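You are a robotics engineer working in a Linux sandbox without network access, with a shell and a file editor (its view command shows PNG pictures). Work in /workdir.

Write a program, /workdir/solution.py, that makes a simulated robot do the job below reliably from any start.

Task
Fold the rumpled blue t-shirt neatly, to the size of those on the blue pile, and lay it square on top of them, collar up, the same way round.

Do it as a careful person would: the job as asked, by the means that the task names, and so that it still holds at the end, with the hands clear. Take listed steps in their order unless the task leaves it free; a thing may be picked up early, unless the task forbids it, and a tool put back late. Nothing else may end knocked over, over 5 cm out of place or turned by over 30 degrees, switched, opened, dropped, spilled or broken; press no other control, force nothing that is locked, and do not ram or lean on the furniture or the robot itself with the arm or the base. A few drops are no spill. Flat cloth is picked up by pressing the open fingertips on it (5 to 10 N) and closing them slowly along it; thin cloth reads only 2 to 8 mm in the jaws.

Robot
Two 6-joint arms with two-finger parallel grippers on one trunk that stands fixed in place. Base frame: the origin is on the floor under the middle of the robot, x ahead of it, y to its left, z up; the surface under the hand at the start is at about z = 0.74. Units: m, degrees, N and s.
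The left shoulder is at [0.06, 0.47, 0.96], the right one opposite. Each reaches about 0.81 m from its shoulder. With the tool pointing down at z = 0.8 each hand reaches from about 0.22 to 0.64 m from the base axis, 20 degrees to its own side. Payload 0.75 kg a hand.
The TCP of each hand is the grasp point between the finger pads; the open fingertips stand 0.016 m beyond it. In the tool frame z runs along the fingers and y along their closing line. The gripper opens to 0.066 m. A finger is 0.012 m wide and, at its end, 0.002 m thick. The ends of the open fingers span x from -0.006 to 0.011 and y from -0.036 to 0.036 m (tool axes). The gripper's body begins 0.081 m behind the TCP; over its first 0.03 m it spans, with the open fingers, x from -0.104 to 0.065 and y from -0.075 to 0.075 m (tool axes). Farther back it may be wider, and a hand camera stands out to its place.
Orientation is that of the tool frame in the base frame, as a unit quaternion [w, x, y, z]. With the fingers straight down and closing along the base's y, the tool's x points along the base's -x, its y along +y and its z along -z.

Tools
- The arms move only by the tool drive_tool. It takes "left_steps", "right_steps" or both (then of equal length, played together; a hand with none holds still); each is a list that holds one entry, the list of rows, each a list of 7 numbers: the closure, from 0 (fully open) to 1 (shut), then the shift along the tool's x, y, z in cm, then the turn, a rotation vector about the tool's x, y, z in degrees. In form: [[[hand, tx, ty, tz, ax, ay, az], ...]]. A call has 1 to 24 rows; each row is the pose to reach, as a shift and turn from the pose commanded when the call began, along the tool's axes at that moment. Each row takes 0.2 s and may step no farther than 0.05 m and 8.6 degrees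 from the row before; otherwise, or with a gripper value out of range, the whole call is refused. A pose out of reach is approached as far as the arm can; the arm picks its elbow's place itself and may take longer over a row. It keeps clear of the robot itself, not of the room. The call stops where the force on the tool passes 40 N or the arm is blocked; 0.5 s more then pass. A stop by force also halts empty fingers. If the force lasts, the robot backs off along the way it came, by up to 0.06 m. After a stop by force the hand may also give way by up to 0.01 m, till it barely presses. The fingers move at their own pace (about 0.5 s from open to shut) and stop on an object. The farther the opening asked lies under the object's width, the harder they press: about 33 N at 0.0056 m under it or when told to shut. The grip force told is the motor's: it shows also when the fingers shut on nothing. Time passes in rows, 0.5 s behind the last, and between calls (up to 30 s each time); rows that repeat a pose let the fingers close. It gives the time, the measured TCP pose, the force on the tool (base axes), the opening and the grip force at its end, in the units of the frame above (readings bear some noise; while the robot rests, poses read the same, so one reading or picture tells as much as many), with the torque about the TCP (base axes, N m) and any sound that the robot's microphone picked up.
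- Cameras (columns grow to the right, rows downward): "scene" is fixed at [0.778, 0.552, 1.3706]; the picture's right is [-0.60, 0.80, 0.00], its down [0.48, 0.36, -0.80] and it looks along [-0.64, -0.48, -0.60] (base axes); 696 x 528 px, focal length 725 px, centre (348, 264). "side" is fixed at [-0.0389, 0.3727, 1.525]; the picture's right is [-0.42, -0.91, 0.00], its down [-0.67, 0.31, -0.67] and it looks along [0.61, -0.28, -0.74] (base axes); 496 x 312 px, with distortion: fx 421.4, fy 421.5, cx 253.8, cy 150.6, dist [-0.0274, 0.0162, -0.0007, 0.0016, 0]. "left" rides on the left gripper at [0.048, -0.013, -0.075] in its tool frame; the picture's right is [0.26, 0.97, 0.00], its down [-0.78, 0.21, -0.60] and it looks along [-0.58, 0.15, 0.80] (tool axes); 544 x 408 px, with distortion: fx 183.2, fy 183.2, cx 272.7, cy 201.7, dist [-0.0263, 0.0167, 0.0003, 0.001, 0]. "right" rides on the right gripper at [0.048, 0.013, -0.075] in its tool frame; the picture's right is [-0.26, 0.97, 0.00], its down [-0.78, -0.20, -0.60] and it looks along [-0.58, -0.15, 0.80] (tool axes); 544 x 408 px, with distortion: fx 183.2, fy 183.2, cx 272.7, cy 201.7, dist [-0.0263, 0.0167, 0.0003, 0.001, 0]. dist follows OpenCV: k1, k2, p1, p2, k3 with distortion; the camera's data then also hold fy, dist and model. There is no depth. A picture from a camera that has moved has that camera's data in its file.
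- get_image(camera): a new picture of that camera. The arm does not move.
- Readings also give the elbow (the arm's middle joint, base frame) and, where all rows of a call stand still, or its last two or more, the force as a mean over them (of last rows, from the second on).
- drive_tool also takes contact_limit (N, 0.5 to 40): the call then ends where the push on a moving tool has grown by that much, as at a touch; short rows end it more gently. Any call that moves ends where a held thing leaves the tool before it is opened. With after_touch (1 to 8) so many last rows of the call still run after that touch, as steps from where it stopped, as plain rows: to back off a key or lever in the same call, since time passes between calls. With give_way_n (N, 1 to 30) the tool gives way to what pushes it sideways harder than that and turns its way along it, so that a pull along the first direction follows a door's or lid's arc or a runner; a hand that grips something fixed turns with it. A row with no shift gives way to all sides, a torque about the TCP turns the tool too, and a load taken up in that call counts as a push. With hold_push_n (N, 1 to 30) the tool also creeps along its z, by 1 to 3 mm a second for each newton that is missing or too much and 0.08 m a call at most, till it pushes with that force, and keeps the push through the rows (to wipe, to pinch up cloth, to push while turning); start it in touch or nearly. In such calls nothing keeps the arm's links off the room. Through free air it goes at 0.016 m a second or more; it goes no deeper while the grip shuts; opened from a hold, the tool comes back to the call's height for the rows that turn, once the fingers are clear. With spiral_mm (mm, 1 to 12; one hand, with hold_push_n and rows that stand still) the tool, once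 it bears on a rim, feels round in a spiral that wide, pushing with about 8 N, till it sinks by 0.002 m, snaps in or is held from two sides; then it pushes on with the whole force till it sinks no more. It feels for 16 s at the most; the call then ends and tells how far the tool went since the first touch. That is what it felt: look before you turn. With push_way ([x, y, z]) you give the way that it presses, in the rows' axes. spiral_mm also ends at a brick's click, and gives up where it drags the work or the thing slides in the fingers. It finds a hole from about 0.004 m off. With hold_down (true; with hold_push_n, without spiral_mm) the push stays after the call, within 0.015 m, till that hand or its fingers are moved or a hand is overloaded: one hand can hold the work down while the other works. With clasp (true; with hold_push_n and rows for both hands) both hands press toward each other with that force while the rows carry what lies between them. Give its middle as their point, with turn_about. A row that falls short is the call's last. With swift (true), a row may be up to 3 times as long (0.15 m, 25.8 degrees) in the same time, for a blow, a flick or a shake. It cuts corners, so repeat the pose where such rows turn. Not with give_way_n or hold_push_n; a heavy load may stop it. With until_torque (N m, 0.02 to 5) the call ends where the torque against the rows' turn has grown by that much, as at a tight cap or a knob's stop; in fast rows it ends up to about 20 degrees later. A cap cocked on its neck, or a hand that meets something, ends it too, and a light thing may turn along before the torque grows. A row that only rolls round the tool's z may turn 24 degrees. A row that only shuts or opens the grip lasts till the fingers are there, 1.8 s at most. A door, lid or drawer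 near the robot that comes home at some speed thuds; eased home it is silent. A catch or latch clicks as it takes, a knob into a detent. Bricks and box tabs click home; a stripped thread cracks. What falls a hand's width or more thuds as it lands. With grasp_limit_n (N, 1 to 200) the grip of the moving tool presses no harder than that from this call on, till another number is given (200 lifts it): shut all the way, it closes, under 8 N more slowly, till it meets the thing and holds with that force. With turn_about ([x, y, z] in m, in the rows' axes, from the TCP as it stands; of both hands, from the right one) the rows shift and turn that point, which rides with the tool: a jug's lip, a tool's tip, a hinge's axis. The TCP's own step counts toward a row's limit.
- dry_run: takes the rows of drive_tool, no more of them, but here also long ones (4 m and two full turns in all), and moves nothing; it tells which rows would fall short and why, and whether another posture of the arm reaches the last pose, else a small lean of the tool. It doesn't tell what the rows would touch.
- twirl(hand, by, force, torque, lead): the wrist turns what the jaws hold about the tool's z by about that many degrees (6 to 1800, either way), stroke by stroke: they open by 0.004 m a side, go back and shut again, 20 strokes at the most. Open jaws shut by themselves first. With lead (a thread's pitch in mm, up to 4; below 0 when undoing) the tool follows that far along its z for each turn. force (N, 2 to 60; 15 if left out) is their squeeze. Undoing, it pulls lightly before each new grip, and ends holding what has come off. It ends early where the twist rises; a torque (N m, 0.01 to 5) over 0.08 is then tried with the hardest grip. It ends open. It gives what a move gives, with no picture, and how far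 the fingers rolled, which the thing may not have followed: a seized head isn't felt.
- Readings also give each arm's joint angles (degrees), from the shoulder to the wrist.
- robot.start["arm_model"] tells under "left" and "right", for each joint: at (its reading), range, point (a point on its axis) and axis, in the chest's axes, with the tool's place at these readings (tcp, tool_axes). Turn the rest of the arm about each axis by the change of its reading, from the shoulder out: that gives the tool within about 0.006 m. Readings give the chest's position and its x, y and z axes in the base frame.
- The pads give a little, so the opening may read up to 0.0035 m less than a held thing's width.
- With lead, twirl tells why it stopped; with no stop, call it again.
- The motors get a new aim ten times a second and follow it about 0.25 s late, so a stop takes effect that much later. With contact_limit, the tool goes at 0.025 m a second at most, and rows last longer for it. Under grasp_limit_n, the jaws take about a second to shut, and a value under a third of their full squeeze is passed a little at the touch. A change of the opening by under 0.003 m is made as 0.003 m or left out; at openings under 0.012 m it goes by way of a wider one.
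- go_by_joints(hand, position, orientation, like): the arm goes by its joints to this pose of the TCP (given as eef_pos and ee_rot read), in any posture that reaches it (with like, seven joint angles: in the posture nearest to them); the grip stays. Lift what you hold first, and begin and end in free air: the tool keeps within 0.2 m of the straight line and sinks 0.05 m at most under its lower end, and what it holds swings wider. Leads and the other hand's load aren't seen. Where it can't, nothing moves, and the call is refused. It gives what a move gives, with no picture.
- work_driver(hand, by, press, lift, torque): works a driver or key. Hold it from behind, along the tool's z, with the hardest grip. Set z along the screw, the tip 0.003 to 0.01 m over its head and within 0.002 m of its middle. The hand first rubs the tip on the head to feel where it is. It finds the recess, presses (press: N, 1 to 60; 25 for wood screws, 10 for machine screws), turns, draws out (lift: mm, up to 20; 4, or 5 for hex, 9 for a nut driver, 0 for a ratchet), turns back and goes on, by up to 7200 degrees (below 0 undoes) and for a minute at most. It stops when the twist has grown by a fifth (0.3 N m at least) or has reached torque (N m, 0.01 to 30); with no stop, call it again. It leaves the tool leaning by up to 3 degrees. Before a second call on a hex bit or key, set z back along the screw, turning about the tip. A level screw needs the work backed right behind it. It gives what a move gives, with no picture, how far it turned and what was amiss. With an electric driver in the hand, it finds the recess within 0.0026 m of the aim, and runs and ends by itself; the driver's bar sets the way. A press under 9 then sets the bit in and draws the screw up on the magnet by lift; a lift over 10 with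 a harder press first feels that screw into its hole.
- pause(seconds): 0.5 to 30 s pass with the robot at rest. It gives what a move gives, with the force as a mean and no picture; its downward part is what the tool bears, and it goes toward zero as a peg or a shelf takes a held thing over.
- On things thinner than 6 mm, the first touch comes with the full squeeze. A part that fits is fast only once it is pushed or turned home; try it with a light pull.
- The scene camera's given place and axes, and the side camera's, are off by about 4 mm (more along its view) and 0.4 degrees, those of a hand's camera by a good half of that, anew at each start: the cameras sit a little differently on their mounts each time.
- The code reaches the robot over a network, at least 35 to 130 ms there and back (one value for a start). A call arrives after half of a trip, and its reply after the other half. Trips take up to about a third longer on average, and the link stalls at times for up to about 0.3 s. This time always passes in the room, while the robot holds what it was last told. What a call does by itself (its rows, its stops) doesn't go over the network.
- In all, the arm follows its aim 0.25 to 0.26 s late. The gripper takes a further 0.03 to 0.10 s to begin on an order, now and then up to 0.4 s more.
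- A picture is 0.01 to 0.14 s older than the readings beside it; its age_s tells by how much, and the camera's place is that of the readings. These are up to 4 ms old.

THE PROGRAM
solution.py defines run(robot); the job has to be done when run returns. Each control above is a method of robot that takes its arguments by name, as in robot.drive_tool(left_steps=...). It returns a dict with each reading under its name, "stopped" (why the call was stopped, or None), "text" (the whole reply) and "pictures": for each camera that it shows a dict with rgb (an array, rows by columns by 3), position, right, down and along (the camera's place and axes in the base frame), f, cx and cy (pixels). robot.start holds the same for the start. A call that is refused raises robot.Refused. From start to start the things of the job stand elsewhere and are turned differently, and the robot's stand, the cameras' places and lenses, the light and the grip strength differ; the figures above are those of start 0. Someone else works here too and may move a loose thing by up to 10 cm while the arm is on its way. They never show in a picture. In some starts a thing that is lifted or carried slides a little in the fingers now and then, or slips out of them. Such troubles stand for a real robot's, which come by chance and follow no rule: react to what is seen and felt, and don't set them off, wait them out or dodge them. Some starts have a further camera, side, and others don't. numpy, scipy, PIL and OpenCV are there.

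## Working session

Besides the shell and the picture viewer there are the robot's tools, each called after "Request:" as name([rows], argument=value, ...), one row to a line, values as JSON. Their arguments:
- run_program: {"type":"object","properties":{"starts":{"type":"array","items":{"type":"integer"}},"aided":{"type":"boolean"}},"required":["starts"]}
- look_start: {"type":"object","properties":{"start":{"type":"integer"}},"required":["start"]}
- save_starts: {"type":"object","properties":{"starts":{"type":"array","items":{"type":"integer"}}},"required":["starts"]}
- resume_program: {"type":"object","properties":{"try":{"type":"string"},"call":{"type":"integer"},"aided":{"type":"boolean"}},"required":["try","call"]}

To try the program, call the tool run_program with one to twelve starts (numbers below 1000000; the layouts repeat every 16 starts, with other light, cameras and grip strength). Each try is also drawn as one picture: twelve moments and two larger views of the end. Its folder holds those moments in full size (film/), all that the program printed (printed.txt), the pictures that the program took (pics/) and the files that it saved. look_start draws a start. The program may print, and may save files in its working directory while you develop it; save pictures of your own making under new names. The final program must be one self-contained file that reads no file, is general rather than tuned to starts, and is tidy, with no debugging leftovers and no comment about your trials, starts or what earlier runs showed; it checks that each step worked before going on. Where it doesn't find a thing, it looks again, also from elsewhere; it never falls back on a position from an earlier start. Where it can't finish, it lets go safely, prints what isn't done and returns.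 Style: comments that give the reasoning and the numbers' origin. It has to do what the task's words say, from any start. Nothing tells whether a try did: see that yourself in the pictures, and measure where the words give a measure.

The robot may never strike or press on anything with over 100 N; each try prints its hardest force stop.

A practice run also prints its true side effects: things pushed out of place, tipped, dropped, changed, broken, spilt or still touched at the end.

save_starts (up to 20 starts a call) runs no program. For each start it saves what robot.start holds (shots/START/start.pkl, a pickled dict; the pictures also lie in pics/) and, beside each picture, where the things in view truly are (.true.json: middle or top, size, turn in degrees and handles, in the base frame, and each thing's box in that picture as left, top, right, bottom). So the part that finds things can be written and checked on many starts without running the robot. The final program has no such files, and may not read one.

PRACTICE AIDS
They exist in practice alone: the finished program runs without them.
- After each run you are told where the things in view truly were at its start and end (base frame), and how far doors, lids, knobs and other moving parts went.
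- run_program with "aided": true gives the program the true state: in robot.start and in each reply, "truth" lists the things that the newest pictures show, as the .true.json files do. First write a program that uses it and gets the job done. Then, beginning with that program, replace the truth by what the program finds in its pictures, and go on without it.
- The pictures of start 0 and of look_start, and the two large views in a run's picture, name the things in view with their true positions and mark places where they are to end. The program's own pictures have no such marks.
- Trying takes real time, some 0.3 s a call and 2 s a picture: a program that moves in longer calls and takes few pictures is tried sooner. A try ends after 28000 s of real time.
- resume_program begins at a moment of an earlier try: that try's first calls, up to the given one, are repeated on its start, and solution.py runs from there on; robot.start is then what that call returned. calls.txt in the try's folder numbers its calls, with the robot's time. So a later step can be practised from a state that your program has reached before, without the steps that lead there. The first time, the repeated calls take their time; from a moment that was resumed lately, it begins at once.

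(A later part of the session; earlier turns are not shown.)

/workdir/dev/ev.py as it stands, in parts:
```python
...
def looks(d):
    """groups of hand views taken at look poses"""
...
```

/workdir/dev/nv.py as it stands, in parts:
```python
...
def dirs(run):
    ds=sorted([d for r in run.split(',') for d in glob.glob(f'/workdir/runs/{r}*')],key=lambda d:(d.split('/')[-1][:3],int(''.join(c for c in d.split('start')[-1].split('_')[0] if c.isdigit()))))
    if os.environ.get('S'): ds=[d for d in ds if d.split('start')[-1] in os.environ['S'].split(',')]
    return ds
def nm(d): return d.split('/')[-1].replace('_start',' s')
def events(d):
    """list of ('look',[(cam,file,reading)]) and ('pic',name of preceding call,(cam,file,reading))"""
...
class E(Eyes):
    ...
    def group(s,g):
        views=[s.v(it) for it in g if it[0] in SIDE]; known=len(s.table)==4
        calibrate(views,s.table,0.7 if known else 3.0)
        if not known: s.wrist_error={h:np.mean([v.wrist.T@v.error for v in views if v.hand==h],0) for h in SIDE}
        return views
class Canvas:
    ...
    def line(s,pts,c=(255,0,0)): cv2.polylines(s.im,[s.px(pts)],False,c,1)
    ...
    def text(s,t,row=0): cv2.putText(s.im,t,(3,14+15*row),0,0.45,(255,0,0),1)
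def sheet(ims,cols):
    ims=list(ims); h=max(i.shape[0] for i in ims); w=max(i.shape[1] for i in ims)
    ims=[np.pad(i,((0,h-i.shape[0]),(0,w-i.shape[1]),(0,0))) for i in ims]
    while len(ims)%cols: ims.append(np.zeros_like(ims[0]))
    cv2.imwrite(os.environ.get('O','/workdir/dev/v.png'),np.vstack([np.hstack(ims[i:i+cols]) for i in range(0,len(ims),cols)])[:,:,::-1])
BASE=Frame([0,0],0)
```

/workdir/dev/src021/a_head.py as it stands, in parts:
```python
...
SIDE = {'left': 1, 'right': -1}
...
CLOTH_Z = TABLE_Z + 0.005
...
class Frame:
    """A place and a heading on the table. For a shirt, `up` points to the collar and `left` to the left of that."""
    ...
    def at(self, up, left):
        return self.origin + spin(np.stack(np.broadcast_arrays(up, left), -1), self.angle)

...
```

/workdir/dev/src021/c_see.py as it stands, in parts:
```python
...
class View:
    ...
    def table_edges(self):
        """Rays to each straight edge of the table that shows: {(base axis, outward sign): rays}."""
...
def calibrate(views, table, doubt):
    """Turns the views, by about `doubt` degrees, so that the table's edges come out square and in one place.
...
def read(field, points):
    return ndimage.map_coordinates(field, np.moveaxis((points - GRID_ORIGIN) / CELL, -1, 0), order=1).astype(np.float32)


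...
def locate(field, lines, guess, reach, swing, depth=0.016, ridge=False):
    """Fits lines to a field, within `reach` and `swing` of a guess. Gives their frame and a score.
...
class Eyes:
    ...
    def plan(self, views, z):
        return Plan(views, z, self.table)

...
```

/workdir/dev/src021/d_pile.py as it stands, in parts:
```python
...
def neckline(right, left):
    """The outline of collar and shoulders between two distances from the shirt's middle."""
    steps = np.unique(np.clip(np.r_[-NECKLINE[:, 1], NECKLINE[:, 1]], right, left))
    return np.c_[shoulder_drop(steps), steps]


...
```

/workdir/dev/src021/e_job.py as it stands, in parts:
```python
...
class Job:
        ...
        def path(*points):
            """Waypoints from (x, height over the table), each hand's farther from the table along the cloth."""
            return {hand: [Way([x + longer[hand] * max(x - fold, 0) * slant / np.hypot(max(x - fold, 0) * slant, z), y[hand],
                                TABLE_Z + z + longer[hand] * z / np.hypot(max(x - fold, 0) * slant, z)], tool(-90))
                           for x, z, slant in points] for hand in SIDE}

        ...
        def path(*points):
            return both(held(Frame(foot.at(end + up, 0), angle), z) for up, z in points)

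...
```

```bash
cd /workdir && sed -n 70,290p src/c_see.py
```

```text
        self.cloth = ((self.blueness > 0.15) | self.print) & ~self.hidden

    def rim_pixels(self):
        """Sub-pixel points where the plain table top ends, and the directions in which it gets brighter."""
        level = np.log(cv2.GaussianBlur(self.light, (0, 0), 1.0))
        du, dv = (cv2.Sobel(level, cv2.CV_32F, *order) / 8 for order in ((1, 0), (0, 1)))
        slope = np.hypot(du, dv)
        taken = ndimage.binary_dilation(self.cloth, iterations=4) | self.hidden
        plain = (np.abs(self.blueness) < 0.08) & (self.light > 0.6) & ~taken
        bright = slope[plain & (self.light > 0.85)]
        grain = max(0.008, 3.5 * np.median(bright)) if len(bright) else 0.008
        labels, _ = ndimage.label(ndimage.binary_opening(plain & (slope < grain), np.ones((3, 3))))
        u, v = self.project(raised(GRID[140:350:5, 120:570:5], TABLE_Z)).reshape(-1, 2).astype(int).T
        inside = (u >= 0) & (v >= 0) & (u < level.shape[1]) & (v < level.shape[0])
        votes = np.bincount(labels[v[inside], u[inside]], minlength=1)
        top = np.isin(labels, [label for label in np.nonzero(votes >= 8)[0] if label])
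        v, u = np.nonzero((slope > grain) & ~taken & ndimage.binary_dilation(top, iterations=7))
        pixels, here = np.c_[u, v].astype(float), slope[v, u]
        inward = np.c_[du[v, u], dv[v, u]] / here[:, None]

        def at(image, steps):
            return ndimage.map_coordinates(image, (pixels + steps * inward)[:, ::-1].T, order=1)
        ahead, behind = at(slope, 1), at(slope, -1)
        keep = (here > ahead) & (here >= behind) & (np.maximum(at(top * 1.0, 5), at(top * 1.0, 8)) > 0.5)
        peak = 0.5 * (ahead - behind) / np.maximum(2 * here - ahead - behind, 1e-9)
        return (pixels + inward * peak[:, None])[keep], inward[keep]

    def table_edges(self):
        """Rays to each straight edge of the table that shows: {(base axis, outward sign): rays}."""
        pixels, inward = self.rim_pixels()
        if len(pixels) < 30:
            return {}
        rays = self.rays(pixels)
        spots = self.on_table(rays)
        normals = spin(self.on_table(self.rays(pixels + spin(inward, 90))) - spots, 90)
        normals *= (np.sign(np.sum(normals * (spots - self.on_table(self.rays(pixels + inward))), 1))
                    / (np.linalg.norm(normals, axis=1) + 1e-9))[:, None]
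        edges, chance = {}, np.random.default_rng(0)
        for axis, sign, low, high in ((0, -1, 0.1, 0.42), (0, 1, 0.72, 1.3), (1, -1, -0.95, -0.35), (1, 1, 0.45, 1.0)):
            chosen = rays[(sign * normals[:, axis] > 0.9) & (spots[:, axis] > low) & (spots[:, axis] < high)]
            if len(chosen) >= 30:       # the line through two of them that most others lie on
                lines = np.cross(*chosen[chance.integers(len(chosen), size=(2, 300))])
                lines /= np.linalg.norm(lines[:, :2], axis=1)[:, None] + 1e-12
                near = (np.abs(lines @ chosen.T) * self.lens[0, 0] < 0.8) & (np.abs(lines).sum(1) > 0.5)[:, None]
                best = near[np.argmax(near.sum(1))]
                if best.sum() >= 30:
                    edges[axis, sign] = chosen[best]
        return edges


def calibrate(views, table, doubt):
    """Turns the views, by about `doubt` degrees, so that the table's edges come out square and in one place.

    `table` holds the edges' coordinates; those that it lacks are found along the way.
    """
    edges = [view.table_edges() for view in views]
    pairs = [(index, side) for index, found in enumerate(edges) for side in found]
    new = sorted({side for _, side in pairs} - set(table))
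    prior = np.concatenate([view.error for view in views])

    def misfit(values, index, side):
        """Pixels between the edge as seen and as it should show."""
        where = table[side] if side in table else values[len(prior) + new.index(side)]
        place, axes = views[index].pose(values[3 * index:3 * index + 3])
        line = np.cross([where, where, TABLE_Z] - place, np.eye(3)[1 - side[0]]) @ axes
        return edges[index][side][::3] @ line / np.linalg.norm(line[:2]) * views[index].lens[0, 0]

    def misfits(values):
        return np.concatenate([(values[:len(prior)] - prior) / doubt] + [misfit(values, *pair) for pair in pairs])

    first = np.r_[prior, [np.median(np.concatenate([view.on_table(found[side])[:, side[0]]
                                                    for view, found in zip(views, edges) if side in found]))
                          for side in new]]
    while True:
        values = least_squares(misfits, first, loss='soft_l1').x
        spread = [np.sqrt(np.mean(misfit(values, *pair) ** 2)) for pair in pairs]
        if max(spread, default=0) < 3:
            break
        pairs.pop(int(np.argmax(spread)))       # that line was something else in the room
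    for index, view in enumerate(views):
        view.error = values[3 * index:3 * index + 3]
    table.update(zip(new, values[len(prior):]))


class Plan:
    """The table from above, true for things at height z.

    `cloth` and `print` are +1 on these, -1 beside them and 0 where no view shows the table.
    `seams` is +1 on dark lines in the cloth and about 0 where it is plain.
    """

    def __init__(self, views, z, table):
        points, total, weight = raised(GRID, z), 0, 1e-9
        for view in views:
            cloth, printed, shown, level = np.moveaxis(
                view.sample(np.dstack([view.cloth, view.print, ~view.hidden, np.log(view.light)]), points), -1, 0)
            # A seam is some 2.5 % darker than the blue within 0.01 m of it.
            blue = ndimage.binary_erosion(cloth - printed > 0.99, iterations=2).astype(np.float32)
            around = cv2.GaussianBlur(level * blue, (0, 0), 5) / (cv2.GaussianBlur(blue, (0, 0), 5) + 1e-6)
            dark = blue * np.clip((around - cv2.GaussianBlur(level, (0, 0), 0.8)) / 0.025, -1, 1)
            way = points - view.pose()[0]
            # Steep views count most, as a wrong height or tilt shifts them least.
            share = (way[..., 2] ** 2 / np.sum(way ** 2, -1)) ** 3
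            share *= np.minimum(ndimage.distance_transform_edt(shown > 0.99) / 10, 1)
            total, weight = total + share * np.array([2 * cloth - 1, 2 * printed - 1, dark]), weight + share
        # Blue things beyond the table are none of the job; cloth may hang a little over the near edges.
        inside = ((GRID > [table[0, -1] - 0.02, table[1, -1] - 0.03]) & (GRID < [table[0, 1] - 0.03, table[1, 1]])).all(-1)
        self.cloth, self.print, self.seams = np.where(inside, total / weight, np.reshape([-1, -1, 0], (3, 1, 1)))


def read(field, points):
    return ndimage.map_coordinates(field, np.moveaxis((points - GRID_ORIGIN) / CELL, -1, 0), order=1).astype(np.float32)


def window(field, frame, low, high):
    """The field in a frame's own axes, between two corners given in cells."""
    return read(field, frame.at(*CELL * np.mgrid[low[0]:high[0] + 1, low[1]:high[1] + 1]))


def locate(field, lines, guess, reach, swing, depth=0.016, ridge=False):
    """Fits lines to a field, within `reach` and `swing` of a guess. Gives their frame and a score.

    The score is 1 if the field is +1 for `depth` to their left and -1 as far to their right, or with `ridge`, +1 about them.
    """
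    corners = np.concatenate(lines)
    low, high = np.floor((corners.min(0) - depth) / CELL).astype(int), np.ceil((corners.max(0) + depth) / CELL).astype(int)
    cells = CELL * np.moveaxis(np.mgrid[low[0]:high[0] + 1, low[1]:high[1] + 1], 0, -1)
    pattern, nearest = np.zeros(cells.shape[:2], np.float32), np.full(cells.shape[:2], depth)
    for start, end in (piece for line in lines for piece in zip(line, line[1:])):
        along, across = np.moveaxis(Frame(start, heading(end - start)).own(cells), -1, 0)
        beside = (along >= 0) & (along <= np.linalg.norm(end - start)) & (np.abs(across) < nearest)
        profile = 1 - np.abs(across) / depth if ridge else np.clip(across / CELL, -1, 1)
        pattern[beside], nearest[beside] = profile[beside], np.abs(across[beside])

    def best(frame, margin):
        scores = cv2.matchTemplate(window(field, frame, low - margin, high + margin), pattern, cv2.TM_CCORR)
        cell = np.unravel_index(np.argmax(scores), scores.shape)
        return Frame(frame.at(*CELL * (np.array(cell) - margin)), frame.angle), scores.max() / np.abs(pattern).sum()

    frame, _ = max((best(Frame(guess.origin, guess.angle + angle), round(reach / CELL))
                    for angle in np.linspace(-swing, swing, swing + 1)), key=lambda found: found[1])
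    return max((best(Frame(frame.origin, frame.angle + angle), 5) for angle in np.linspace(-2, 2, 9)),
               key=lambda found: found[1])


def drift(plan, close, spot):
    """The shift that takes the plan round a spot to where a close view shows it, and how well they then agree."""
    radius, margin = np.array([45, 45]), 15     # cells: 9 cm are compared, at shifts of up to 3 cm
    near = np.exp(-np.sum((CELL * np.mgrid[-45:46, -45:46]) ** 2, 0) / (2 * 0.035 ** 2))
    seen = window(close.cloth, Frame(spot, 0), -radius, radius) * near.astype(np.float32)
    expected = window(plan.cloth, Frame(spot, 0), -radius - margin, radius + margin)
    agreement = 1 + (cv2.matchTemplate(expected, seen, cv2.TM_CCORR)
                     - cv2.matchTemplate(np.abs(expected), np.abs(seen), cv2.TM_CCORR)) / (np.abs(seen).sum() + 1e-9)
    shifts = -CELL * np.moveaxis(np.mgrid[-margin:margin + 1, -margin:margin + 1], 0, -1)
    # Along a straight edge all shifts agree alike; a small toll on their length picks the shortest.
    cell = np.unravel_index(np.argmax(agreement - 40 * np.sum(shifts ** 2, -1)), agreement.shape)
    return shifts[cell], agreement[cell]


def patches(mask):
    """The connected parts of a mask that are large enough for a shirt, largest first."""
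    labels, _ = ndimage.label(ndimage.binary_fill_holes(ndimage.binary_opening(mask, iterations=2)))
    areas = np.bincount(labels.ravel()) * CELL ** 2
    return [labels == label for label in np.argsort(-areas) if label and areas[label] > 0.02]


def extreme(points, angle):
    reach = points @ unit(angle)
    return points[reach > reach.max() - 0.002].mean(0)


class Eyes:
    """Takes the hand cameras round the table."""

    # Two places for each hand (tip, axes) whose views together hold the whole table and its four edges.
    POSTS = {'left': [([0.36, 0.33, 1.13], tool(-15)), ([0.45, 0.30, 1.20], tool(-15, 20, 0))],
             'right': [([0.36, -0.14, 1.10], tool(15, 5, 50)), ([0.45, -0.14, 1.18], tool(15, 24, 25))]}

    def __init__(self, arms):
        self.arms = arms
        self.table = {}
        self.wrist_error = {hand: np.zeros(3) for hand in SIDE}
        self.white = {}

    def view(self, hand, white=None):
        picture = self.arms.robot.get_image(camera=hand)['pictures'][hand]
        view = View(picture, hand, *self.arms.pose(hand), self.wrist_error[hand], white)
        self.white[hand] = view.white
        return view

    def close_up(self, hand):
        """A plan from low over the cloth, where too little of the table may show to give its colour."""
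        return self.plan([self.view(hand, self.white[hand])], CLOTH_Z)

    def survey(self, posts=None):
        """Views from each post in turn. The fingers are shut, as they then hide least."""
        posts, arms, views = posts or self.POSTS, self.arms, []
        for stage in zip(*posts.values()):
            arms.move({hand: [arms.clear(hand), Way(tip, axes, 0)] for hand, (tip, axes) in zip(posts, stage)})
            views += [self.view(hand) for hand in posts]
        known = len(self.table) == 4
        calibrate(views, self.table, 0.7 if known else 3.0)
        if len(self.table) < 4:
            raise Setback("the table's edges were not all seen")
        if not known:
            self.wrist_error = {hand: np.mean([view.wrist.T @ view.error for view in views if view.hand == hand], 0)
                                for hand in SIDE}
        return views

    def plan(self, views, z):
        return Plan(views, z, self.table)

    def levelled(self, hand, tip, axes, dip):
        """The axes to ask for so that, in truth, the closing line is level or dips by so much along the tool's y."""
        closing = turn(wrist_axes(hand, tip, axes) @ self.wrist_error[hand]) @ axes[:, 1]
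        return axes @ turn([(np.degrees(np.arcsin(closing[2])) + dip) / max(-axes[2, 2], 0.7), 0, 0])
```

```bash
cd /workdir && cat > dev/t18.py <<'EOF'
exec(open('/workdir/dev/nv.py').read())
# neckline views
ims=[]
for d in dirs(sys.argv[1]):
    ev=events(d); e=E(); looks=[g for k,g in ev if k=='look']
    e.group(looks[0])
    for g in looks[1:]:
        if all(it[0]!='right' for it in g) and sum(it[0]=='left' for it in g)==2:
            views=e.group(g); plan=e.plan(views,CLOTH_Z)
            edge=e.table[0,-1]
            frame,score=locate(plan.cloth,[neckline(-0.26,0.07)],Frame([edge+0.31,-0.03],-90),0.15,45)
            c=Canvas(views,CLOTH_Z,BASE,(0.2,0.8),(-0.25,0.65),0.002)
            c.line(frame.at(*neckline(-0.26,0.07).T)); c.text(f'{nm(d)} {score:.2f}')
            ims.append(c.im); break
sheet(ims,int(sys.argv[2]))
EOF
python dev/t18.py 021 3
```

```text
(no output)
```

View /workdir/dev/v.png

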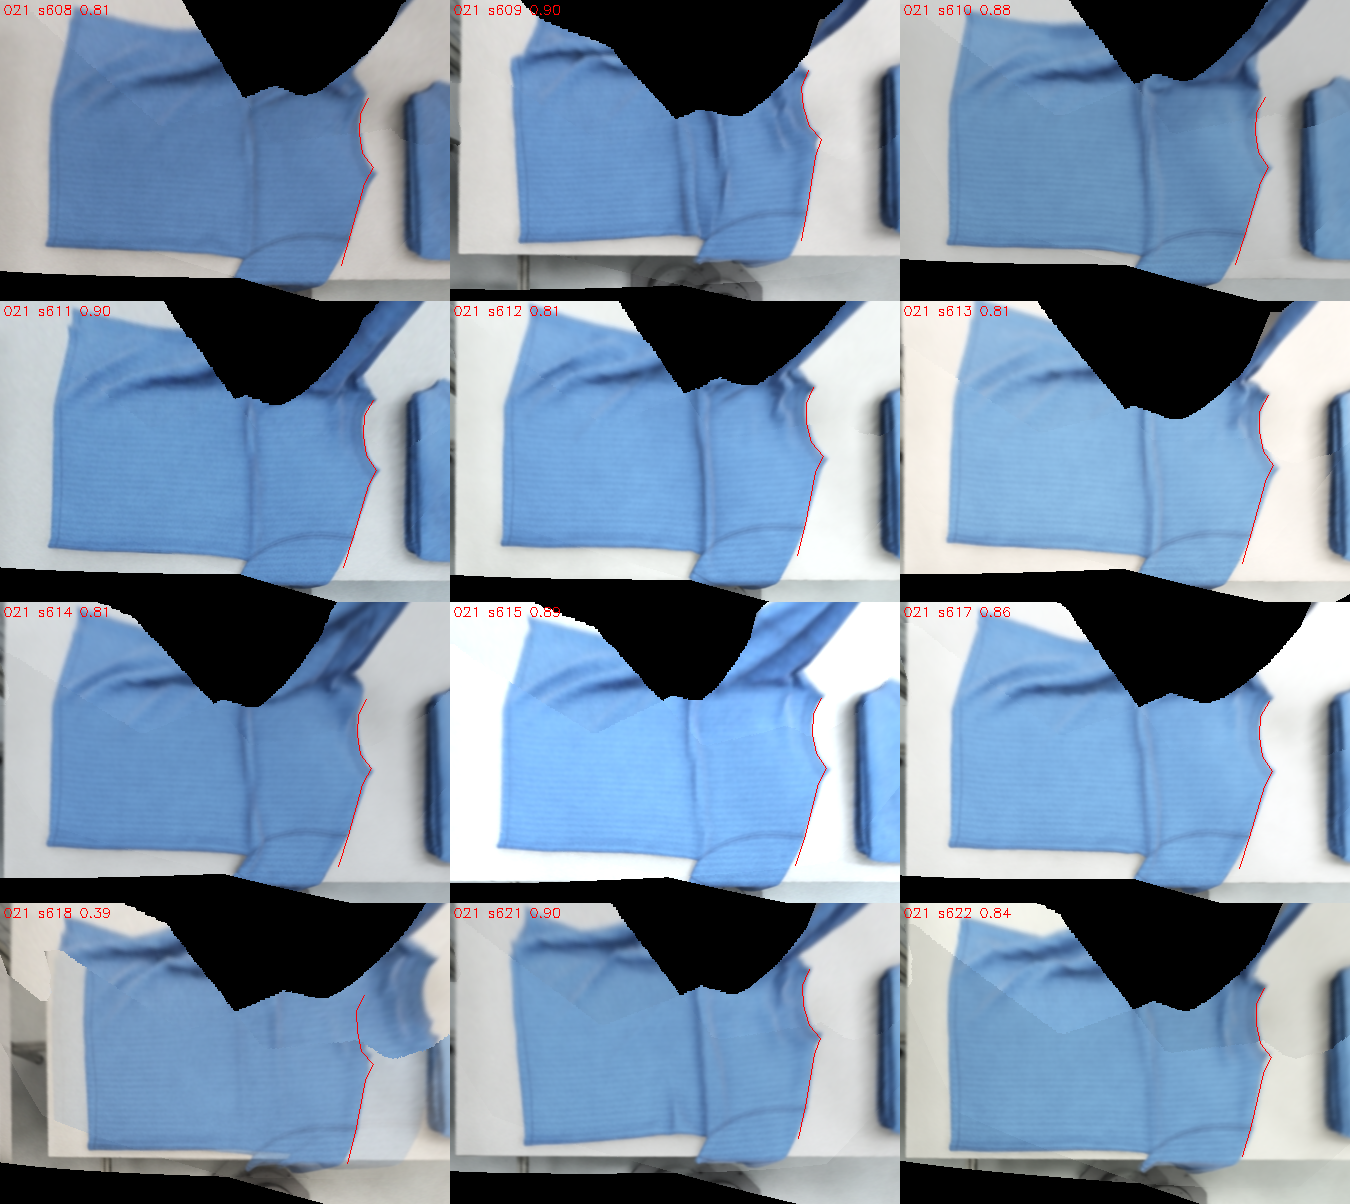

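```bash
cd /workdir && cat > dev/t19.py <<'EOF'
exec(open('/workdir/dev/nv.py').read())
# how far each calibration turns the views
allv=[]
for d in dirs(sys.argv[1]):
    ev=events(d); e=E(); looks=[g for k,g in ev if k=='look']
    e.group(looks[0]); out=[]
    for g in looks[1:]:
        views=[e.v(it) for it in g if it[0] in SIDE]
        pri=[v.error.copy() for v in views]
        calibrate(views,e.table,0.7)
        for v,p,it in zip(views,pri,[it for it in g if it[0] in SIDE]):
            t=np.linalg.norm(v.error-p); out.append(t)
            if t>2.5: print('  ',nm(d),os.path.basename(it[1]),(v.error-p).round(1),{k:len(x) for k,x in v.table_edges().items()})
    print(nm(d),np.percentile(out,[50,90,100]).round(2),{k:round(x,3) for k,x in e.table.items()})
EOF
time python dev/t19.py 021; P=1 python dev/stk.py 021 4 >/dev/null
```

```text
021 s608 [0.49 0.74 1.16] {(0, -1): 0.242, (0, 1): 0.934, (1, -1): -0.501, (1, 1): 0.691}
021 s609 [0.35 0.6  0.74] {(0, -1): 0.289, (0, 1): 0.99, (1, -1): -0.564, (1, 1): 0.637}
021 s610 [0.15 0.35 0.74] {(0, -1): 0.243, (0, 1): 0.942, (1, -1): -0.504, (1, 1): 0.693}
021 s611 [0.52 0.7  1.24] {(0, -1): 0.241, (0, 1): 0.942, (1, -1): -0.513, (1, 1): 0.688}
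021 s612 [0.25 0.37 0.8 ] {(0, -1): 0.243, (0, 1): 0.94, (1, -1): -0.557, (1, 1): 0.645}
021 s613 [0.31 0.46 0.66] {(0, -1): 0.24, (0, 1): 0.94, (1, -1): -0.55, (1, 1): 0.65}
021 s614 [0.22 0.86 1.11] {(0, -1): 0.24, (0, 1): 0.936, (1, -1): -0.547, (1, 1): 0.647}
021 s615 [0.22 0.37 0.51] {(0, -1): 0.241, (0, 1): 0.937, (1, -1): -0.512, (1, 1): 0.688}
021 s617 [0.26 0.38 0.8 ] {(0, -1): 0.239, (0, 1): 0.935, (1, -1): -0.551, (1, 1): 0.642}
   021 s618 029_left.png [-8.3 -0.3  1. ] {(0, -1): 63}
021 s618 [0.22 0.46 8.32] {(0, -1): 0.286, (0, 1): 0.985, (1, -1): -0.562, (1, 1): 0.637}
021 s621 [0.18 0.28 0.32] {(0, -1): 0.294, (0, 1): 0.992, (1, -1): -0.552, (1, 1): 0.645}
021 s622 [0.16 0.39 0.83] {(0, -1): 0.287, (0, 1): 0.99, (1, -1): -0.564, (1, 1): 0.641}
real	0m22.759s
user	0m22.025s
sys	0m0.636s
```

View /workdir/dev/v.png

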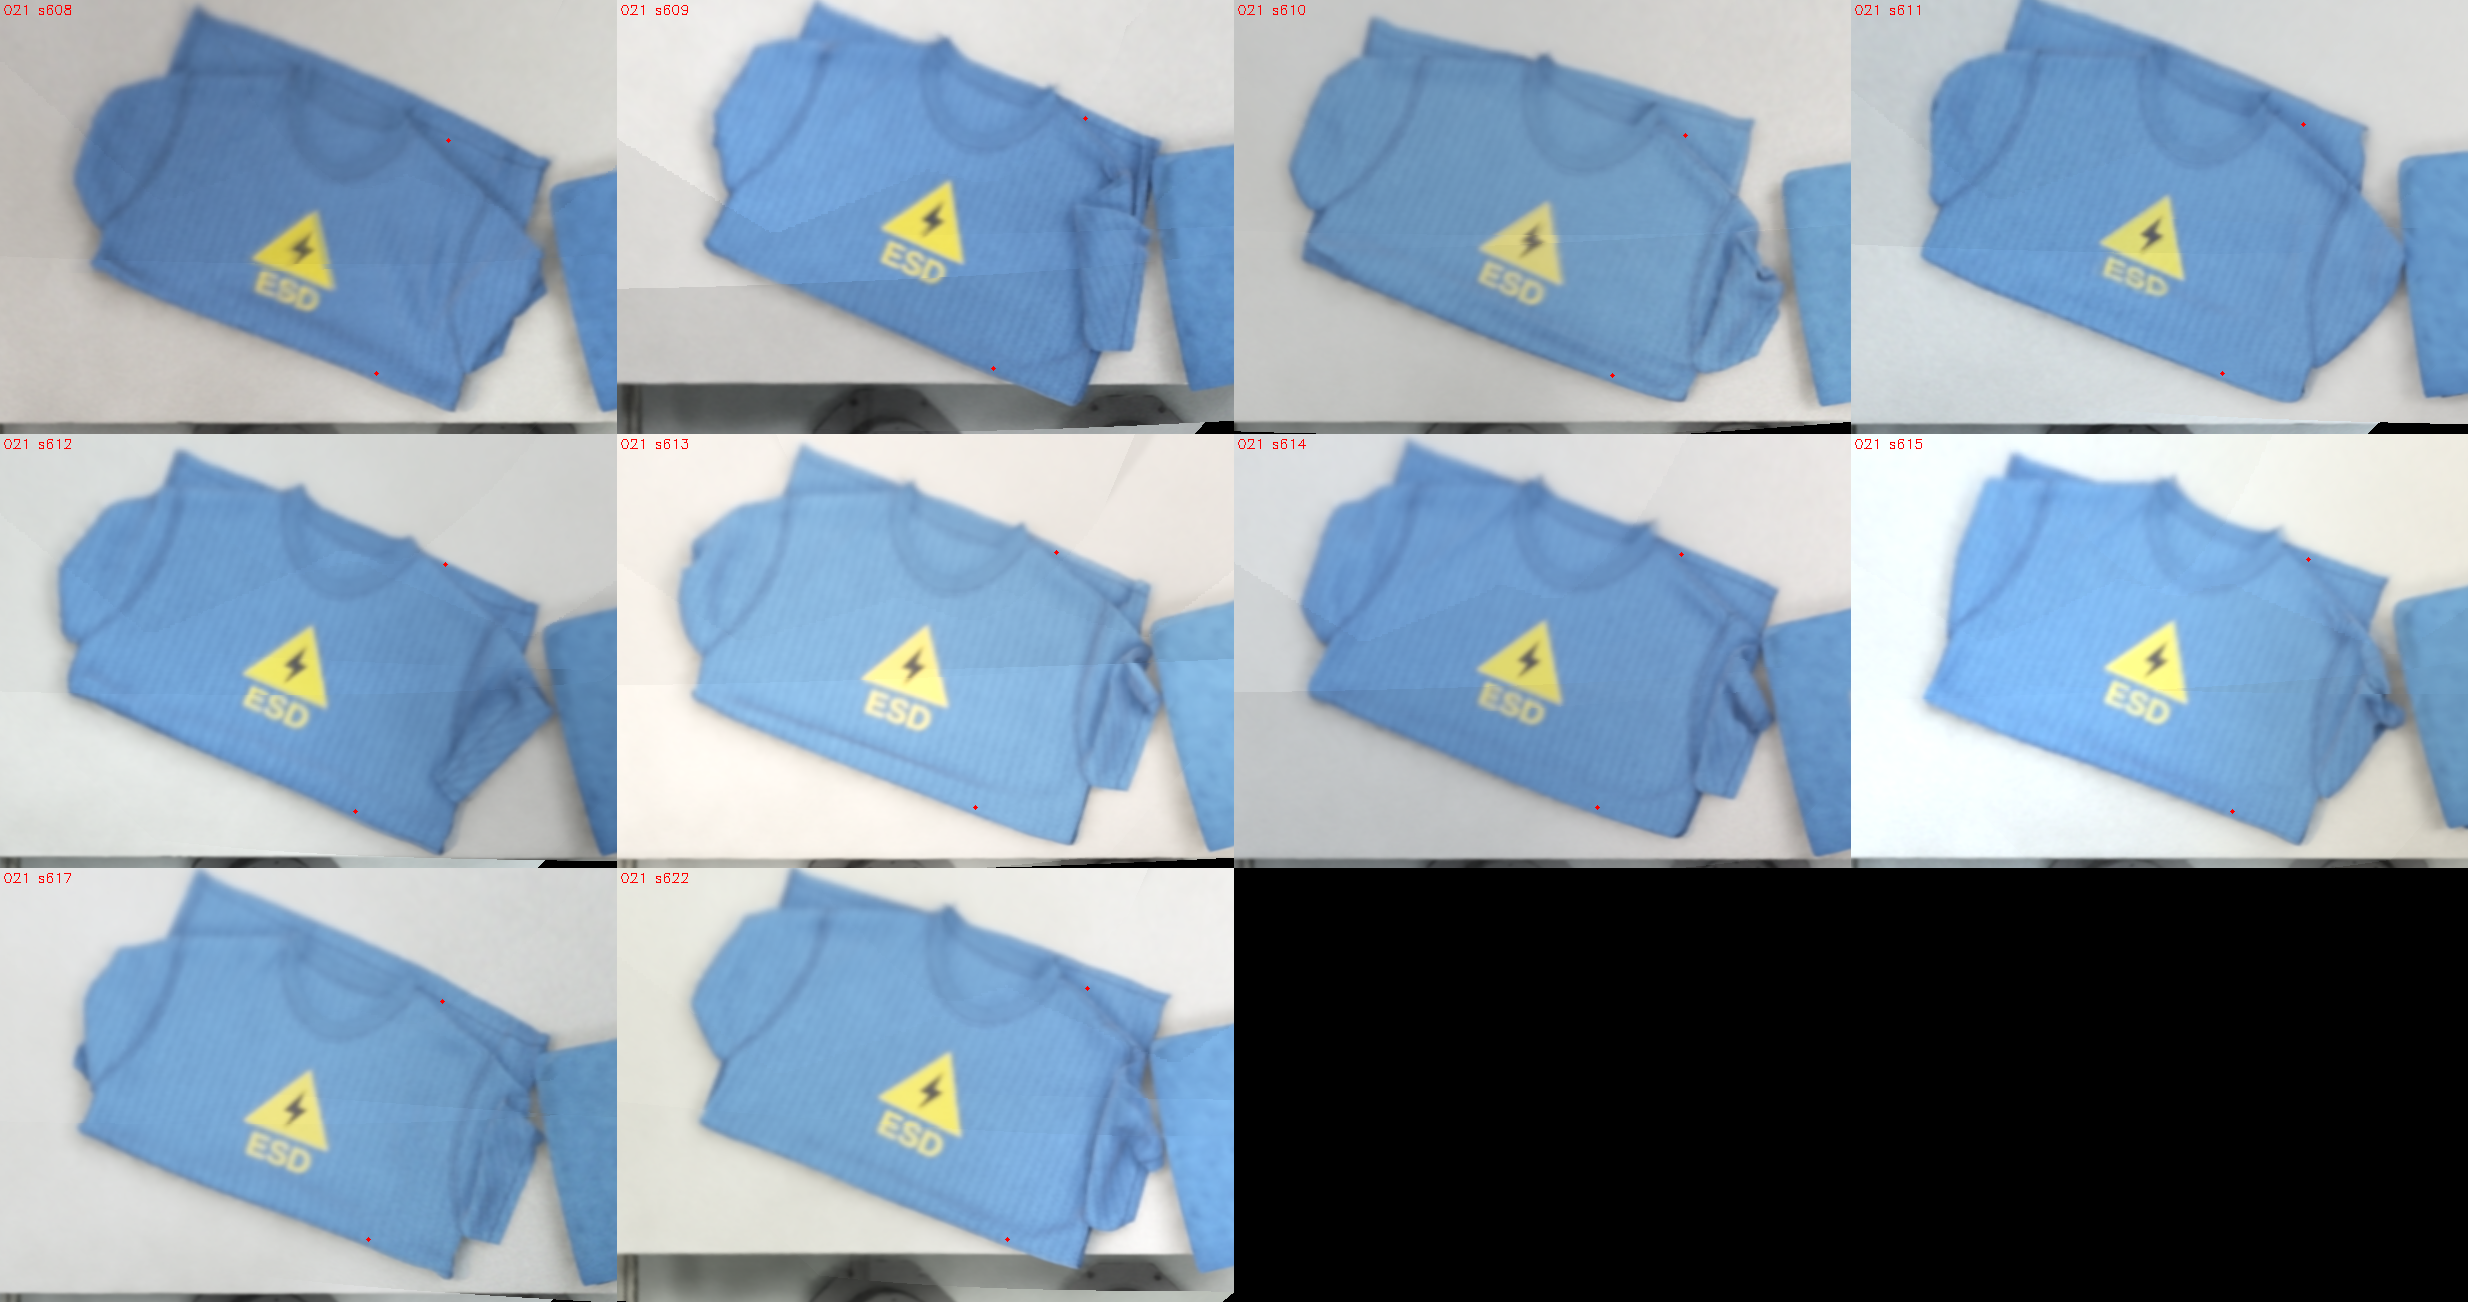

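```bash
cd /workdir && for d in runs/021_start6*; do echo == $d; grep -E "^(pack foot|foot|span|stack|half)" $d/dbg.txt | tail -n +2 | sed -E 's/array//g; s/\{.left.: \(\[.*//' | cut -c1-190; done; cat dev/t16.py dev/t9.py dev/stk.py
```

```text
== runs/021_start608
half: fold 0.29 hem 0.599 upper 0.256 y {'right': -0.04273076403747461, 'left': 0.5122692359625254} out 0.235
pack foot [0.301 0.259] -1.5 0.79101264 width 0.467 collar [0.322 0.025] 3.0 skew 3.749 clear 0.21353614 hem 0.007 foot [0.004, 0.005, -0.003, 0.004, 0.01]
pack foot [0.301 0.258] -1.5 0.7897848 width 0.469 collar [0.326 0.025] 2.5 skew 3.488 clear 0.22480087 hem 0.004 foot [0.002, 0.005, -0.003, 0.003, 0.01]
foot {'left': 0.008, 'right': 0.008} 
pack foot [0.348 0.199] -22.0 0.8795485 width 0.477 collar [0.332 0.028] 2.5 skew 3.64 clear 0.49115044 hem 0.029 foot [0.002, 0.0, -0.001, 0.0, 0.006]
foot {'left': 0.008, 'right': 0.024981442171725876} 
pack foot [0.344 0.198] -18.0 0.8629025 width 0.467 collar [0.321 0.016] 0.0 skew 1.428 clear 0.3947671 hem 0.036 foot [0.003, 0.002, -0.0, 0.002, 0.001]
foot {'left': 0.008, 'right': 0.014399952120607462} 
pack foot [0.341 0.195] -21.0 0.8767233 width 0.468 collar [0.319 0.008] 0.0 skew 0.718 clear 0.34428355 hem 0.039 foot [0.002, -0.001, -0.0, -0.0, -0.001]
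span 0.304 L 0.319 hem 0.039 hangs 3
stack [-0.063  0.019] 7.0 0.67808104 overhang 0.034
stack [-0.06 -0.  ] 11.5 0.813966 overhang 0.039
== runs/021_start609
half: fold 0.324 hem 0.633 upper 0.256 y {'right': -0.08920902726976288, 'left': 0.4657909727302371} out 0.235
pack foot [0.341 0.206] 2.0 0.81621456 width 0.477 collar [0.329 0.   ] -2.5 skew -1.214 clear 0.32240623 hem -0.005 foot [-0.005, -0.002, 0.011, -0.002, -0.0]
pack foot [0.34  0.206] 2.0 0.8309967 width 0.478 collar [0.329 0.   ] -2.0 skew -0.964 clear 0.3194504 hem -0.001 foot [-0.004, -0.001, 0.013, -0.001, 0.001]
foot {'left': 0.008, 'right': 0.008} 
pack foot [0.354 0.192] -23.5 0.9536858 width 0.492 collar [0.345 0.008] 0.5 skew 0.914 clear 0.33598623 hem 0.016 foot [0.001, 0.001, 0.0, -0.0, 0.001]
span 0.32 L 0.345 hem 0.016 hangs 1
stack [-0.012 -0.011] -5.0 0.6076925 overhang 0.03
stack [-0.008 -0.022] -0.5 0.7264495 overhang 0.021
== runs/021_start610
half: fold 0.29 hem 0.599 upper 0.256 y {'right': -0.04273076403747461, 'left': 0.5122692359625254} out 0.235
pack foot [0.31  0.255] 4.5 0.7947099 width 0.483 collar [ 0.327 -0.015] -5.5 skew -4.033 clear 0.26367906 hem 0.004 foot [-0.001, 0.0, 0.001, 0.003, -0.009]
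pack foot [0.31  0.255] 4.5 0.79437023 width 0.482 collar [ 0.327 -0.015] -5.5 skew -4.033 clear 0.27660966 hem 0.004 foot [-0.002, -0.0, 0.0, 0.0, -0.009]
foot {'left': 0.008, 'right': 0.008} 
pack foot [0.353 0.215] -22.0 0.92504007 width 0.485 collar [ 0.346 -0.016] -3.5 skew -3.107 clear 0.53038454 hem 0.03 foot [-0.001, -0.002, -0.001, -0.001, 0.001]
foot {'left': 0.030978009010900587, 'right': 0.008} 
pack foot [0.347 0.214] -21.0 0.89369 width 0.494 collar [ 0.333 -0.014] -2.5 skew -2.431 clear 0.6052029 hem 0.045 foot [0.003, 0.001, -0.002, 0.0, 0.003]
span 0.307 L 0.333 hem 0.045 hangs 2
stack [-0.008 -0.007] 3.0 0.5584502 overhang 0.017
stack [-0.014 -0.008] -1.5 0.5783631 overhang 0.012
== runs/021_start611
half: fold 0.29 hem 0.599 upper 0.256 y {'right': -0.04273076403747461, 'left': 0.5122692359625254} out 0.235
pack foot [0.3   0.258] 1.0 0.8142943 width 0.481 collar [0.331 0.002] -0.5 skew -0.077 clear 0.2091633 hem 0.003 foot [0.001, -0.0, 0.005, 0.003, -0.002]
pack foot [0.301 0.258] 1.0 0.8152365 width 0.483 collar [0.331 0.002] -0.5 skew -0.077 clear 0.21784511 hem 0.001 foot [0.003, -0.0, 0.005, 0.003, -0.002]
foot {'left': 0.008, 'right': 0.008} 
pack foot [0.348 0.214] -21.5 0.9370784 width 0.487 collar [ 0.341 -0.006] -0.5 skew -0.754 clear 0.59242564 hem 0.033 foot [0.001, -0.002, -0.0, -0.0, 0.001]
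span 0.321 L 0.341 hem 0.033 hangs 1
stack [-0.012  0.014] 7.5 0.6053614 overhang 0.036
stack [-0.01   0.007] 3.5 0.6216099 overhang 0.021
== runs/021_start612
half: fold 0.29 hem 0.599 upper 0.256 y {'right': -0.04273076403747461, 'left': 0.5122692359625254} out 0.235
pack foot [0.301 0.255] -1.5 0.84230256 width 0.479 collar [0.375 0.045] 8.0 skew 7.451 clear 0.09431746 hem -0.086 foot [-0.001, 0.007, -0.001, 0.0, 0.002]
pack foot [0.301 0.256] -2.0 0.8382648 width 0.48 collar [0.376 0.049] 9.5 skew 8.514 clear 0.08510149 hem -0.089 foot [-0.003, 0.008, -0.002, 0.003, 0.004]
foot {'left': 0.008, 'right': 0.008} 
pack foot [0.349 0.205] -23.0 0.92283016 width 0.494 collar [0.346 0.016] 2.0 skew 2.34 clear 0.48599184 hem -0.0 foot [-0.005, 0.001, -0.001, -0.001, -0.002]
foot {'left': 0.015429827680386365, 'right': 0.030098047166904507} 
pack foot [0.347 0.217] -24.0 0.9194829 width 0.494 collar [0.343 0.01 ] 1.0 skew 1.338 clear 0.45682114 hem 0.002 foot [0.001, 0.001, -0.0, -0.001, 0.002]
foot {'left': 0.009224719316830832, 'right': 0.0185524710919322} 
pack foot [0.345 0.22 ] -23.5 0.91893816 width 0.494 collar [0.339 0.006] 0.5 skew 0.757 clear 0.5238975 hem 0.009 foot [0.002, 0.001, -0.0, -0.001, -0.001]
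span 0.318 L 0.339 hem 0.009 hangs 3
stack [ 0.006 -0.005] 5.0 0.63218135 overhang 0.019
stack [-0.002 -0.013] 2.0 0.61205864 overhang 0.016
== runs/021_start613
half: fold 0.29 hem 0.599 upper 0.256 y {'right': -0.04273076403747461, 'left': 0.5122692359625254} out 0.235
pack foot [0.298 0.265] -1.0 0.87231463 width 0.489 collar [0.308 0.008] -4.0 skew -1.221 clear 0.17053172 hem 0.029 foot [0.006, 0.003, -0.003, -0.0, 0.005]
pack foot [0.299 0.266] -1.5 0.87470275 width 0.491 collar [0.308 0.01 ] -3.5 skew -0.786 clear 0.15337633 hem 0.029 foot [0.004, 0.001, -0.003, 0.001, 0.007]
foot {'left': 0.008, 'right': 0.008} 
pack foot [0.34  0.205] -21.0 0.9263623 width 0.489 collar [0.34 0.02] 2.5 skew 2.933 clear 0.6274047 hem 0.013 foot [0.004, -0.0, -0.002, -0.002, 0.0]
span 0.319 L 0.34 hem 0.013 hangs 1
stack [ 0.009 -0.021] 1.0 0.6125091 overhang 0.019
stack [ 0.015 -0.022] 2.5 0.5963136 overhang 0.015
== runs/021_start614
half: fold 0.29 hem 0.599 upper 0.256 y {'right': -0.04273076403747461, 'left': 0.5122692359625254} out 0.235
pack foot [0.299 0.263] 1.0 0.84116364 width 0.479 collar [0.327 0.004] -1.5 skew -0.357 clear 0.39027885 hem 0.008 foot [0.002, 0.001, 0.007, 0.0, -0.003]
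pack foot [0.299 0.263] 1.0 0.840887 width 0.479 collar [0.327 0.004] -1.5 skew -0.357 clear 0.4005852 hem 0.008 foot [0.002, 0.001, 0.007, 0.0, -0.003]
foot {'left': 0.008, 'right': 0.008} 
pack foot [0.345 0.21 ] -22.0 0.9131684 width 0.487 collar [0.345 0.008] 0.0 skew 0.664 clear 0.58955497 hem 0.014 foot [0.002, -0.0, -0.003, -0.0, 0.005]
span 0.305 L 0.345 hem 0.014 hangs 1
stack [-0.018 -0.001] -2.5 0.59343946 overhang 0.011
stack [-0.014 -0.005] -2.5 0.661155 overhang 0.008
== runs/021_start615
half: fold 0.29 hem 0.599 upper 0.256 y {'right': -0.04273076403747461, 'left': 0.5122692359625254} out 0.235
pack foot [0.298 0.255] 2.5 0.81167257 width 0.471 collar [ 0.317 -0.   ] -3.5 skew -1.779 clear 0.10198455 hem 0.003 foot [-0.005, -0.0, 0.012, -0.002, 0.001]
pack foot [0.298 0.255] 2.5 0.8112713 width 0.47 collar [ 0.317 -0.002] -3.5 skew -1.959 clear 0.09782971 hem 0.003 foot [-0.003, 0.002, 0.012, -0.0, 0.001]
foot {'left': 0.008, 'right': 0.008} 
pack foot [0.342 0.207] -20.5 0.9431597 width 0.484 collar [ 0.348 -0.011] -3.0 skew -2.366 clear 0.53871495 hem 0.016 foot [0.001, -0.001, 0.001, 0.001, -0.0]
span 0.312 L 0.348 hem 0.016 hangs 1
stack [-0.014  0.004] -1.5 0.59445244 overhang 0.008
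stack [-0.004  0.016] 0.0 0.60706836 overhang 0.019
== runs/021_start617
half: fold 0.29 hem 0.599 upper 0.256 y {'right': -0.04273076403747461, 'left': 0.5122692359625254} out 0.235
pack foot [0.293 0.255] -0.5 0.8610368 width 0.479 collar [0.364 0.015] 2.0 skew 2.166 clear 0.09137747 hem -0.037 foot [0.013, 0.002, -0.001, 0.002, 0.007]
pack foot [0.293 0.256] -0.5 0.86306065 width 0.48 collar [0.365 0.013] 1.5 skew 1.758 clear 0.09279434 hem -0.036 foot [0.013, 0.002, -0.001, 0.002, 0.007]
foot {'left': 0.008, 'right': 0.008} 
pack foot [0.342 0.21 ] -22.0 0.9428087 width 0.488 collar [0.332 0.024] 2.5 skew 3.295 clear 0.5343116 hem 0.018 foot [0.001, -0.001, -0.002, -0.001, -0.001]
foot {'left': 0.008, 'right': 0.02801022937160419} 
pack foot [0.344 0.205] -21.0 0.8748742 width 0.472 collar [0.325 0.008] 0.0 skew 0.705 clear 0.5881089 hem 0.032 foot [0.005, 0.0, 0.0, 0.001, 0.001]
span 0.301 L 0.325 hem 0.032 hangs 2
stack [-0.012 -0.007] 5.5 0.51462513 overhang 0.026
stack [-0.022  0.018] 0.5 0.6040524 overhang 0.048
== runs/021_start618
pack foot [0.304 0.29 ] -1.0 0.7096865 width 0.494 collar [0.344 0.007] 10.0 skew 5.55 clear 0.07057572 hem -0.041 foot [-0.001, -0.0, 0.004, -0.02, -0.02]
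half: fold 0.321 hem 0.63 upper 0.256 y {'right': -0.08484920048329786, 'left': 0.47015079951670213} out 0.235
pack foot [0.332 0.153] 4.5 0.8914911 width 0.494 collar [ 0.348 -0.02 ] 2.0 skew -0.63 clear 0.04605966 hem -0.005 foot [0.002, -0.0, 0.001, 0.0, 0.002]
== runs/021_start621
half: fold 0.329 hem 0.638 upper 0.256 y {'right': -0.09589750920466583, 'left': 0.45910249079533416} out 0.235
pack foot [0.345 0.205] 1.0 0.90645635 width 0.483 collar [0.356 0.019] 2.5 skew 2.741 clear 0.1639044 hem -0.044 foot [-0.001, 0.002, 0.001, -0.003, -0.0]
pack foot [0.344 0.206] 1.0 0.91149694 width 0.482 collar [0.356 0.019] 2.5 skew 2.741 clear 0.15855244 hem -0.044 foot [-0.001, 0.002, 0.002, -0.003, 0.002]
foot {'left': 0.008, 'right': 0.008} 
pack foot [0.364 0.186] -21.5 0.93343455 width 0.488 collar [ 0.355 -0.002] 0.0 skew -0.161 clear 0.25336272 hem -0.0 foot [0.005, 0.001, -0.0, 0.0, 0.003]
foot {'left': 0.023199357711797042, 'right': 0.02416926329828256} 
pack foot [0.364 0.177] -21.0 0.92361325 width 0.487 collar [0.337 0.   ] -1.5 skew -0.738 clear 0.43375656 hem 0.006 foot [0.005, -0.001, -0.001, -0.002, 0.003]
span 0.319 L 0.337 hem 0.006 hangs 2
pack foot [ 0.356 -0.069] -19.0 0.5470876 width 0.48 collar [0.361 0.035] 4.0 skew 4.817 clear 0.048745938 hem -0.344 foot [0.005, -0.003, 0.003, 0.04, 0.04]
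pack foot [ 0.306 -0.171] 10.5 0.46765018 width 0.455 collar [ 0.293 -0.026] -8.5 skew -6.746 clear 0.07733341 hem -0.251 foot [0.04, -0.006, 0.001, 0.002, 0.04]
== runs/021_start622
half: fold 0.322 hem 0.631 upper 0.256 y {'right': -0.08553053399172927, 'left': 0.4694694660082707} out 0.235
pack foot [0.331 0.219] 3.0 0.8919232 width 0.487 collar [ 0.351 -0.019] -5.5 skew -4.313 clear 0.14941308 hem -0.016 foot [-0.0, -0.002, 0.003, -0.0, 0.002]
pack foot [0.332 0.219] 3.0 0.8951526 width 0.486 collar [ 0.35  -0.013] -3.5 skew -2.787 clear 0.1410825 hem -0.02 foot [0.0, -0.001, 0.003, -0.002, -0.001]
foot {'left': 0.008, 'right': 0.008} 
pack foot [0.355 0.196] -21.5 0.9335421 width 0.487 collar [ 0.346 -0.012] -3.0 skew -2.525 clear 0.55475736 hem 0.03 foot [-0.002, 0.0, -0.002, -0.002, -0.001]
span 0.317 L 0.346 hem 0.03 hangs 1
stack [ 0.003 -0.001] -4.5 0.6147924 overhang 0.018
stack [ 0.01  -0.012] -5.5 0.6527782 overhang 0.025
exec(open('/workdir/dev/pk.py').read())
def say(*a): S.append(a)
ims=[]
for name,V,e,P,tr in packs(sys.argv[1],sys.argv[2]):
    S=[]; t=time.time(); plan=e.plan(V,CLOTH_Z); plan.cloth[P.covers(GRID)]=0; k=Pack(plan,patches(plan.cloth>0)[0]); t=time.time()-t
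    print(name,*[round(float(x),3) if isinstance(x,(float,np.floating)) else x for x in S[-1][2:]],'| true',k.frame.own(np.array(tr['neck'][:2]))+[0.013,0],round(t,1))
    cv=Canvas(V,CLOTH_Z,k.frame,(-0.03,0.39),(-0.3,0.3),0.0014)
    for l in SEAMS: cv.line(k.front.at(*l.T),(255,120,120))
    cv.dot(k.frame.at(*k.shoulder)); cv.text(name)
    for s in (1,-1): cv.dot(k.frame.at(0.03,s*k.width/2),(0,255,0))
    ims.append(cv.im)
sheet(ims,int(sys.argv[3]))
exec(open('/workdir/dev/nv.py').read())
import re
np.set_printoptions(precision=3,suppress=True,linewidth=250,legacy='1.25')
def say(*a): pass
out={}
for d in dirs(sys.argv[1]):
    EV=events(d); e=E(); lg=pickle.load(open(d+'/log.pkl','rb')); first=True; t=open(d+'/dbg.txt').read(); rows=[]
    looks=[g for kk,g in EV if kk=='look' and len(g)>=4 and {'left','right'}<={x[0] for x in g}]
    for i,g in enumerate(looks):
        V=e.group(g)
        if i==0: continue
        nxt=next((x[1] for x in lg if x[0]>g[-1][3] and x[1] in('hang_by_foot','lay_on_pile','push','spread_out')),None)
        if nxt not in('hang_by_foot','lay_on_pile'): continue
        P=Pile(None,e)
        try: P.find(V)
        except Setback: continue
        rows.append((g[0][3],nxt,V,P.frame,dict(e.table),{h:v.copy() for h,v in e.wrist_error.items()}))
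        plan=e.plan(V,CLOTH_Z); plan.cloth[P.covers(GRID)]=0; m=patches(plan.cloth>0)
        if not m: continue
        k=Pack(plan,m[0]); c=k.cells[(k.cells[:,0]<0.035)&(k.cells[:,0]>0.015)][:,1]
        sp=[np.linalg.norm(pose_of(x[2],'left')[0]-pose_of(x[2],'right')[0]) for x in lg if x[0]>g[-1][3] and x[1]==nxt][:9]
        print(nm(d),'out',re.findall(r'out (\S+)',t)[:1],'edge %.3f'%e.table[0,-1],nxt,'sides',np.array([c.max(),c.min()]),'width %.3f'%(c.max()-c.min()),'spans',np.array(sp))
    out[nm(d)]=rows
for k,rows in out.items():
    for r in rows:
        for v in r[2]: v.rgb=v.rgb.astype(np.float16); v.light=v.light.astype(np.float16); v.blueness=v.blueness.astype(np.float16)
pickle.dump({k:[(n,x,[vars(v) for v in V],vars(f),tb,we) for n,x,V,f,tb,we in rows] for k,rows in out.items()},open('/tmp/packs_%s.pkl'%sys.argv[1],'wb'))
exec(open('/workdir/dev/nv.py').read())
import re
np.set_printoptions(precision=3,suppress=True,linewidth=220,legacy='1.25')
# the pack before the lay (P=1) or the stack right after it
ims=[]
for d in dirs(sys.argv[1]):
    t=open(d+'/dbg.txt').read(); m=re.search(r'laid on \[ *(\S+) +(\S+) *\] (\S+)\n\[(\d+)',t)
    if not m: continue
    cx,cy,a,n=map(float,m.groups()); L=[g for k,g in events(d) if k=='look' and g]; e=E(); e.group(L[0]); sl=re.findall(r'\nspan (.*)',t)[-1]
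    before=[g for g in L if g[0][3]<n][-1]; after=[g for g in L if g[0][3]>n][0]
    if os.environ.get('P'):
        V=e.group(before); cv=Canvas(V,0.745,BASE,(0.23,0.75),(-0.22,0.52),0.0012); cv.text(nm(d)); ims.append(cv.im)
        for p in re.findall(r'pinch \w+ \[ *(\S+) +(\S+) *\]',t)[-2:]: cv.dot(np.array(p,float))
        continue
    f=Frame([cx,cy],a); V=e.group([it for it in after if it[0]=='right'][:2]); cv=Canvas(V,float(os.environ.get('Z',0.795)),f,(-0.25,0.22),(-0.19,0.19),0.001,power=12); cv.line(f.at(*Pile(None,None).outline.T)); cv.text(nm(d)); cv.text(sl,1); ims.append(cv.im)
    lg=pickle.load(open(d+'/log.pkl','rb')); last=[x for x in lg if x[0]<n and x[1]=='lay_on_pile'][-1]
    for h in SIDE: cv.dot(pose_of(last[2],h)[0],(255,0,0),3)
    tr=[x for x in lg if x[0]<=after[1][3] and x[2].get('truth')]
    if tr:
        tr=tr[-1][2]['truth']; s=[x for x in tr if x['name']=='blue t-shirt'][0]; b=sorted([x for x in tr if x['name'].startswith('folded')],key=lambda x:-x['centre'][2])[0]; g=Frame(b['centre'][:2],b['yaw']+90-180*round((b['yaw']+90-a)/180))
        print(nm(d),sl,'| pile',f.origin,round(a),'true-mine',f.own(g.origin),round(g.angle-a,1),'| neck',g.own(np.array(s['neck'][:2])),'corners',*sorted(g.own(np.array(s['corners'])[:,:2]),key=lambda p:np.arctan2(p[1],p[0])),s['top_z'])
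        for c in s['corners']: cv.dot(c,(0,160,0),3)
        cv.dot(s['neck'],(0,160,0),3)
sheet(ims,int(sys.argv[2]))
```

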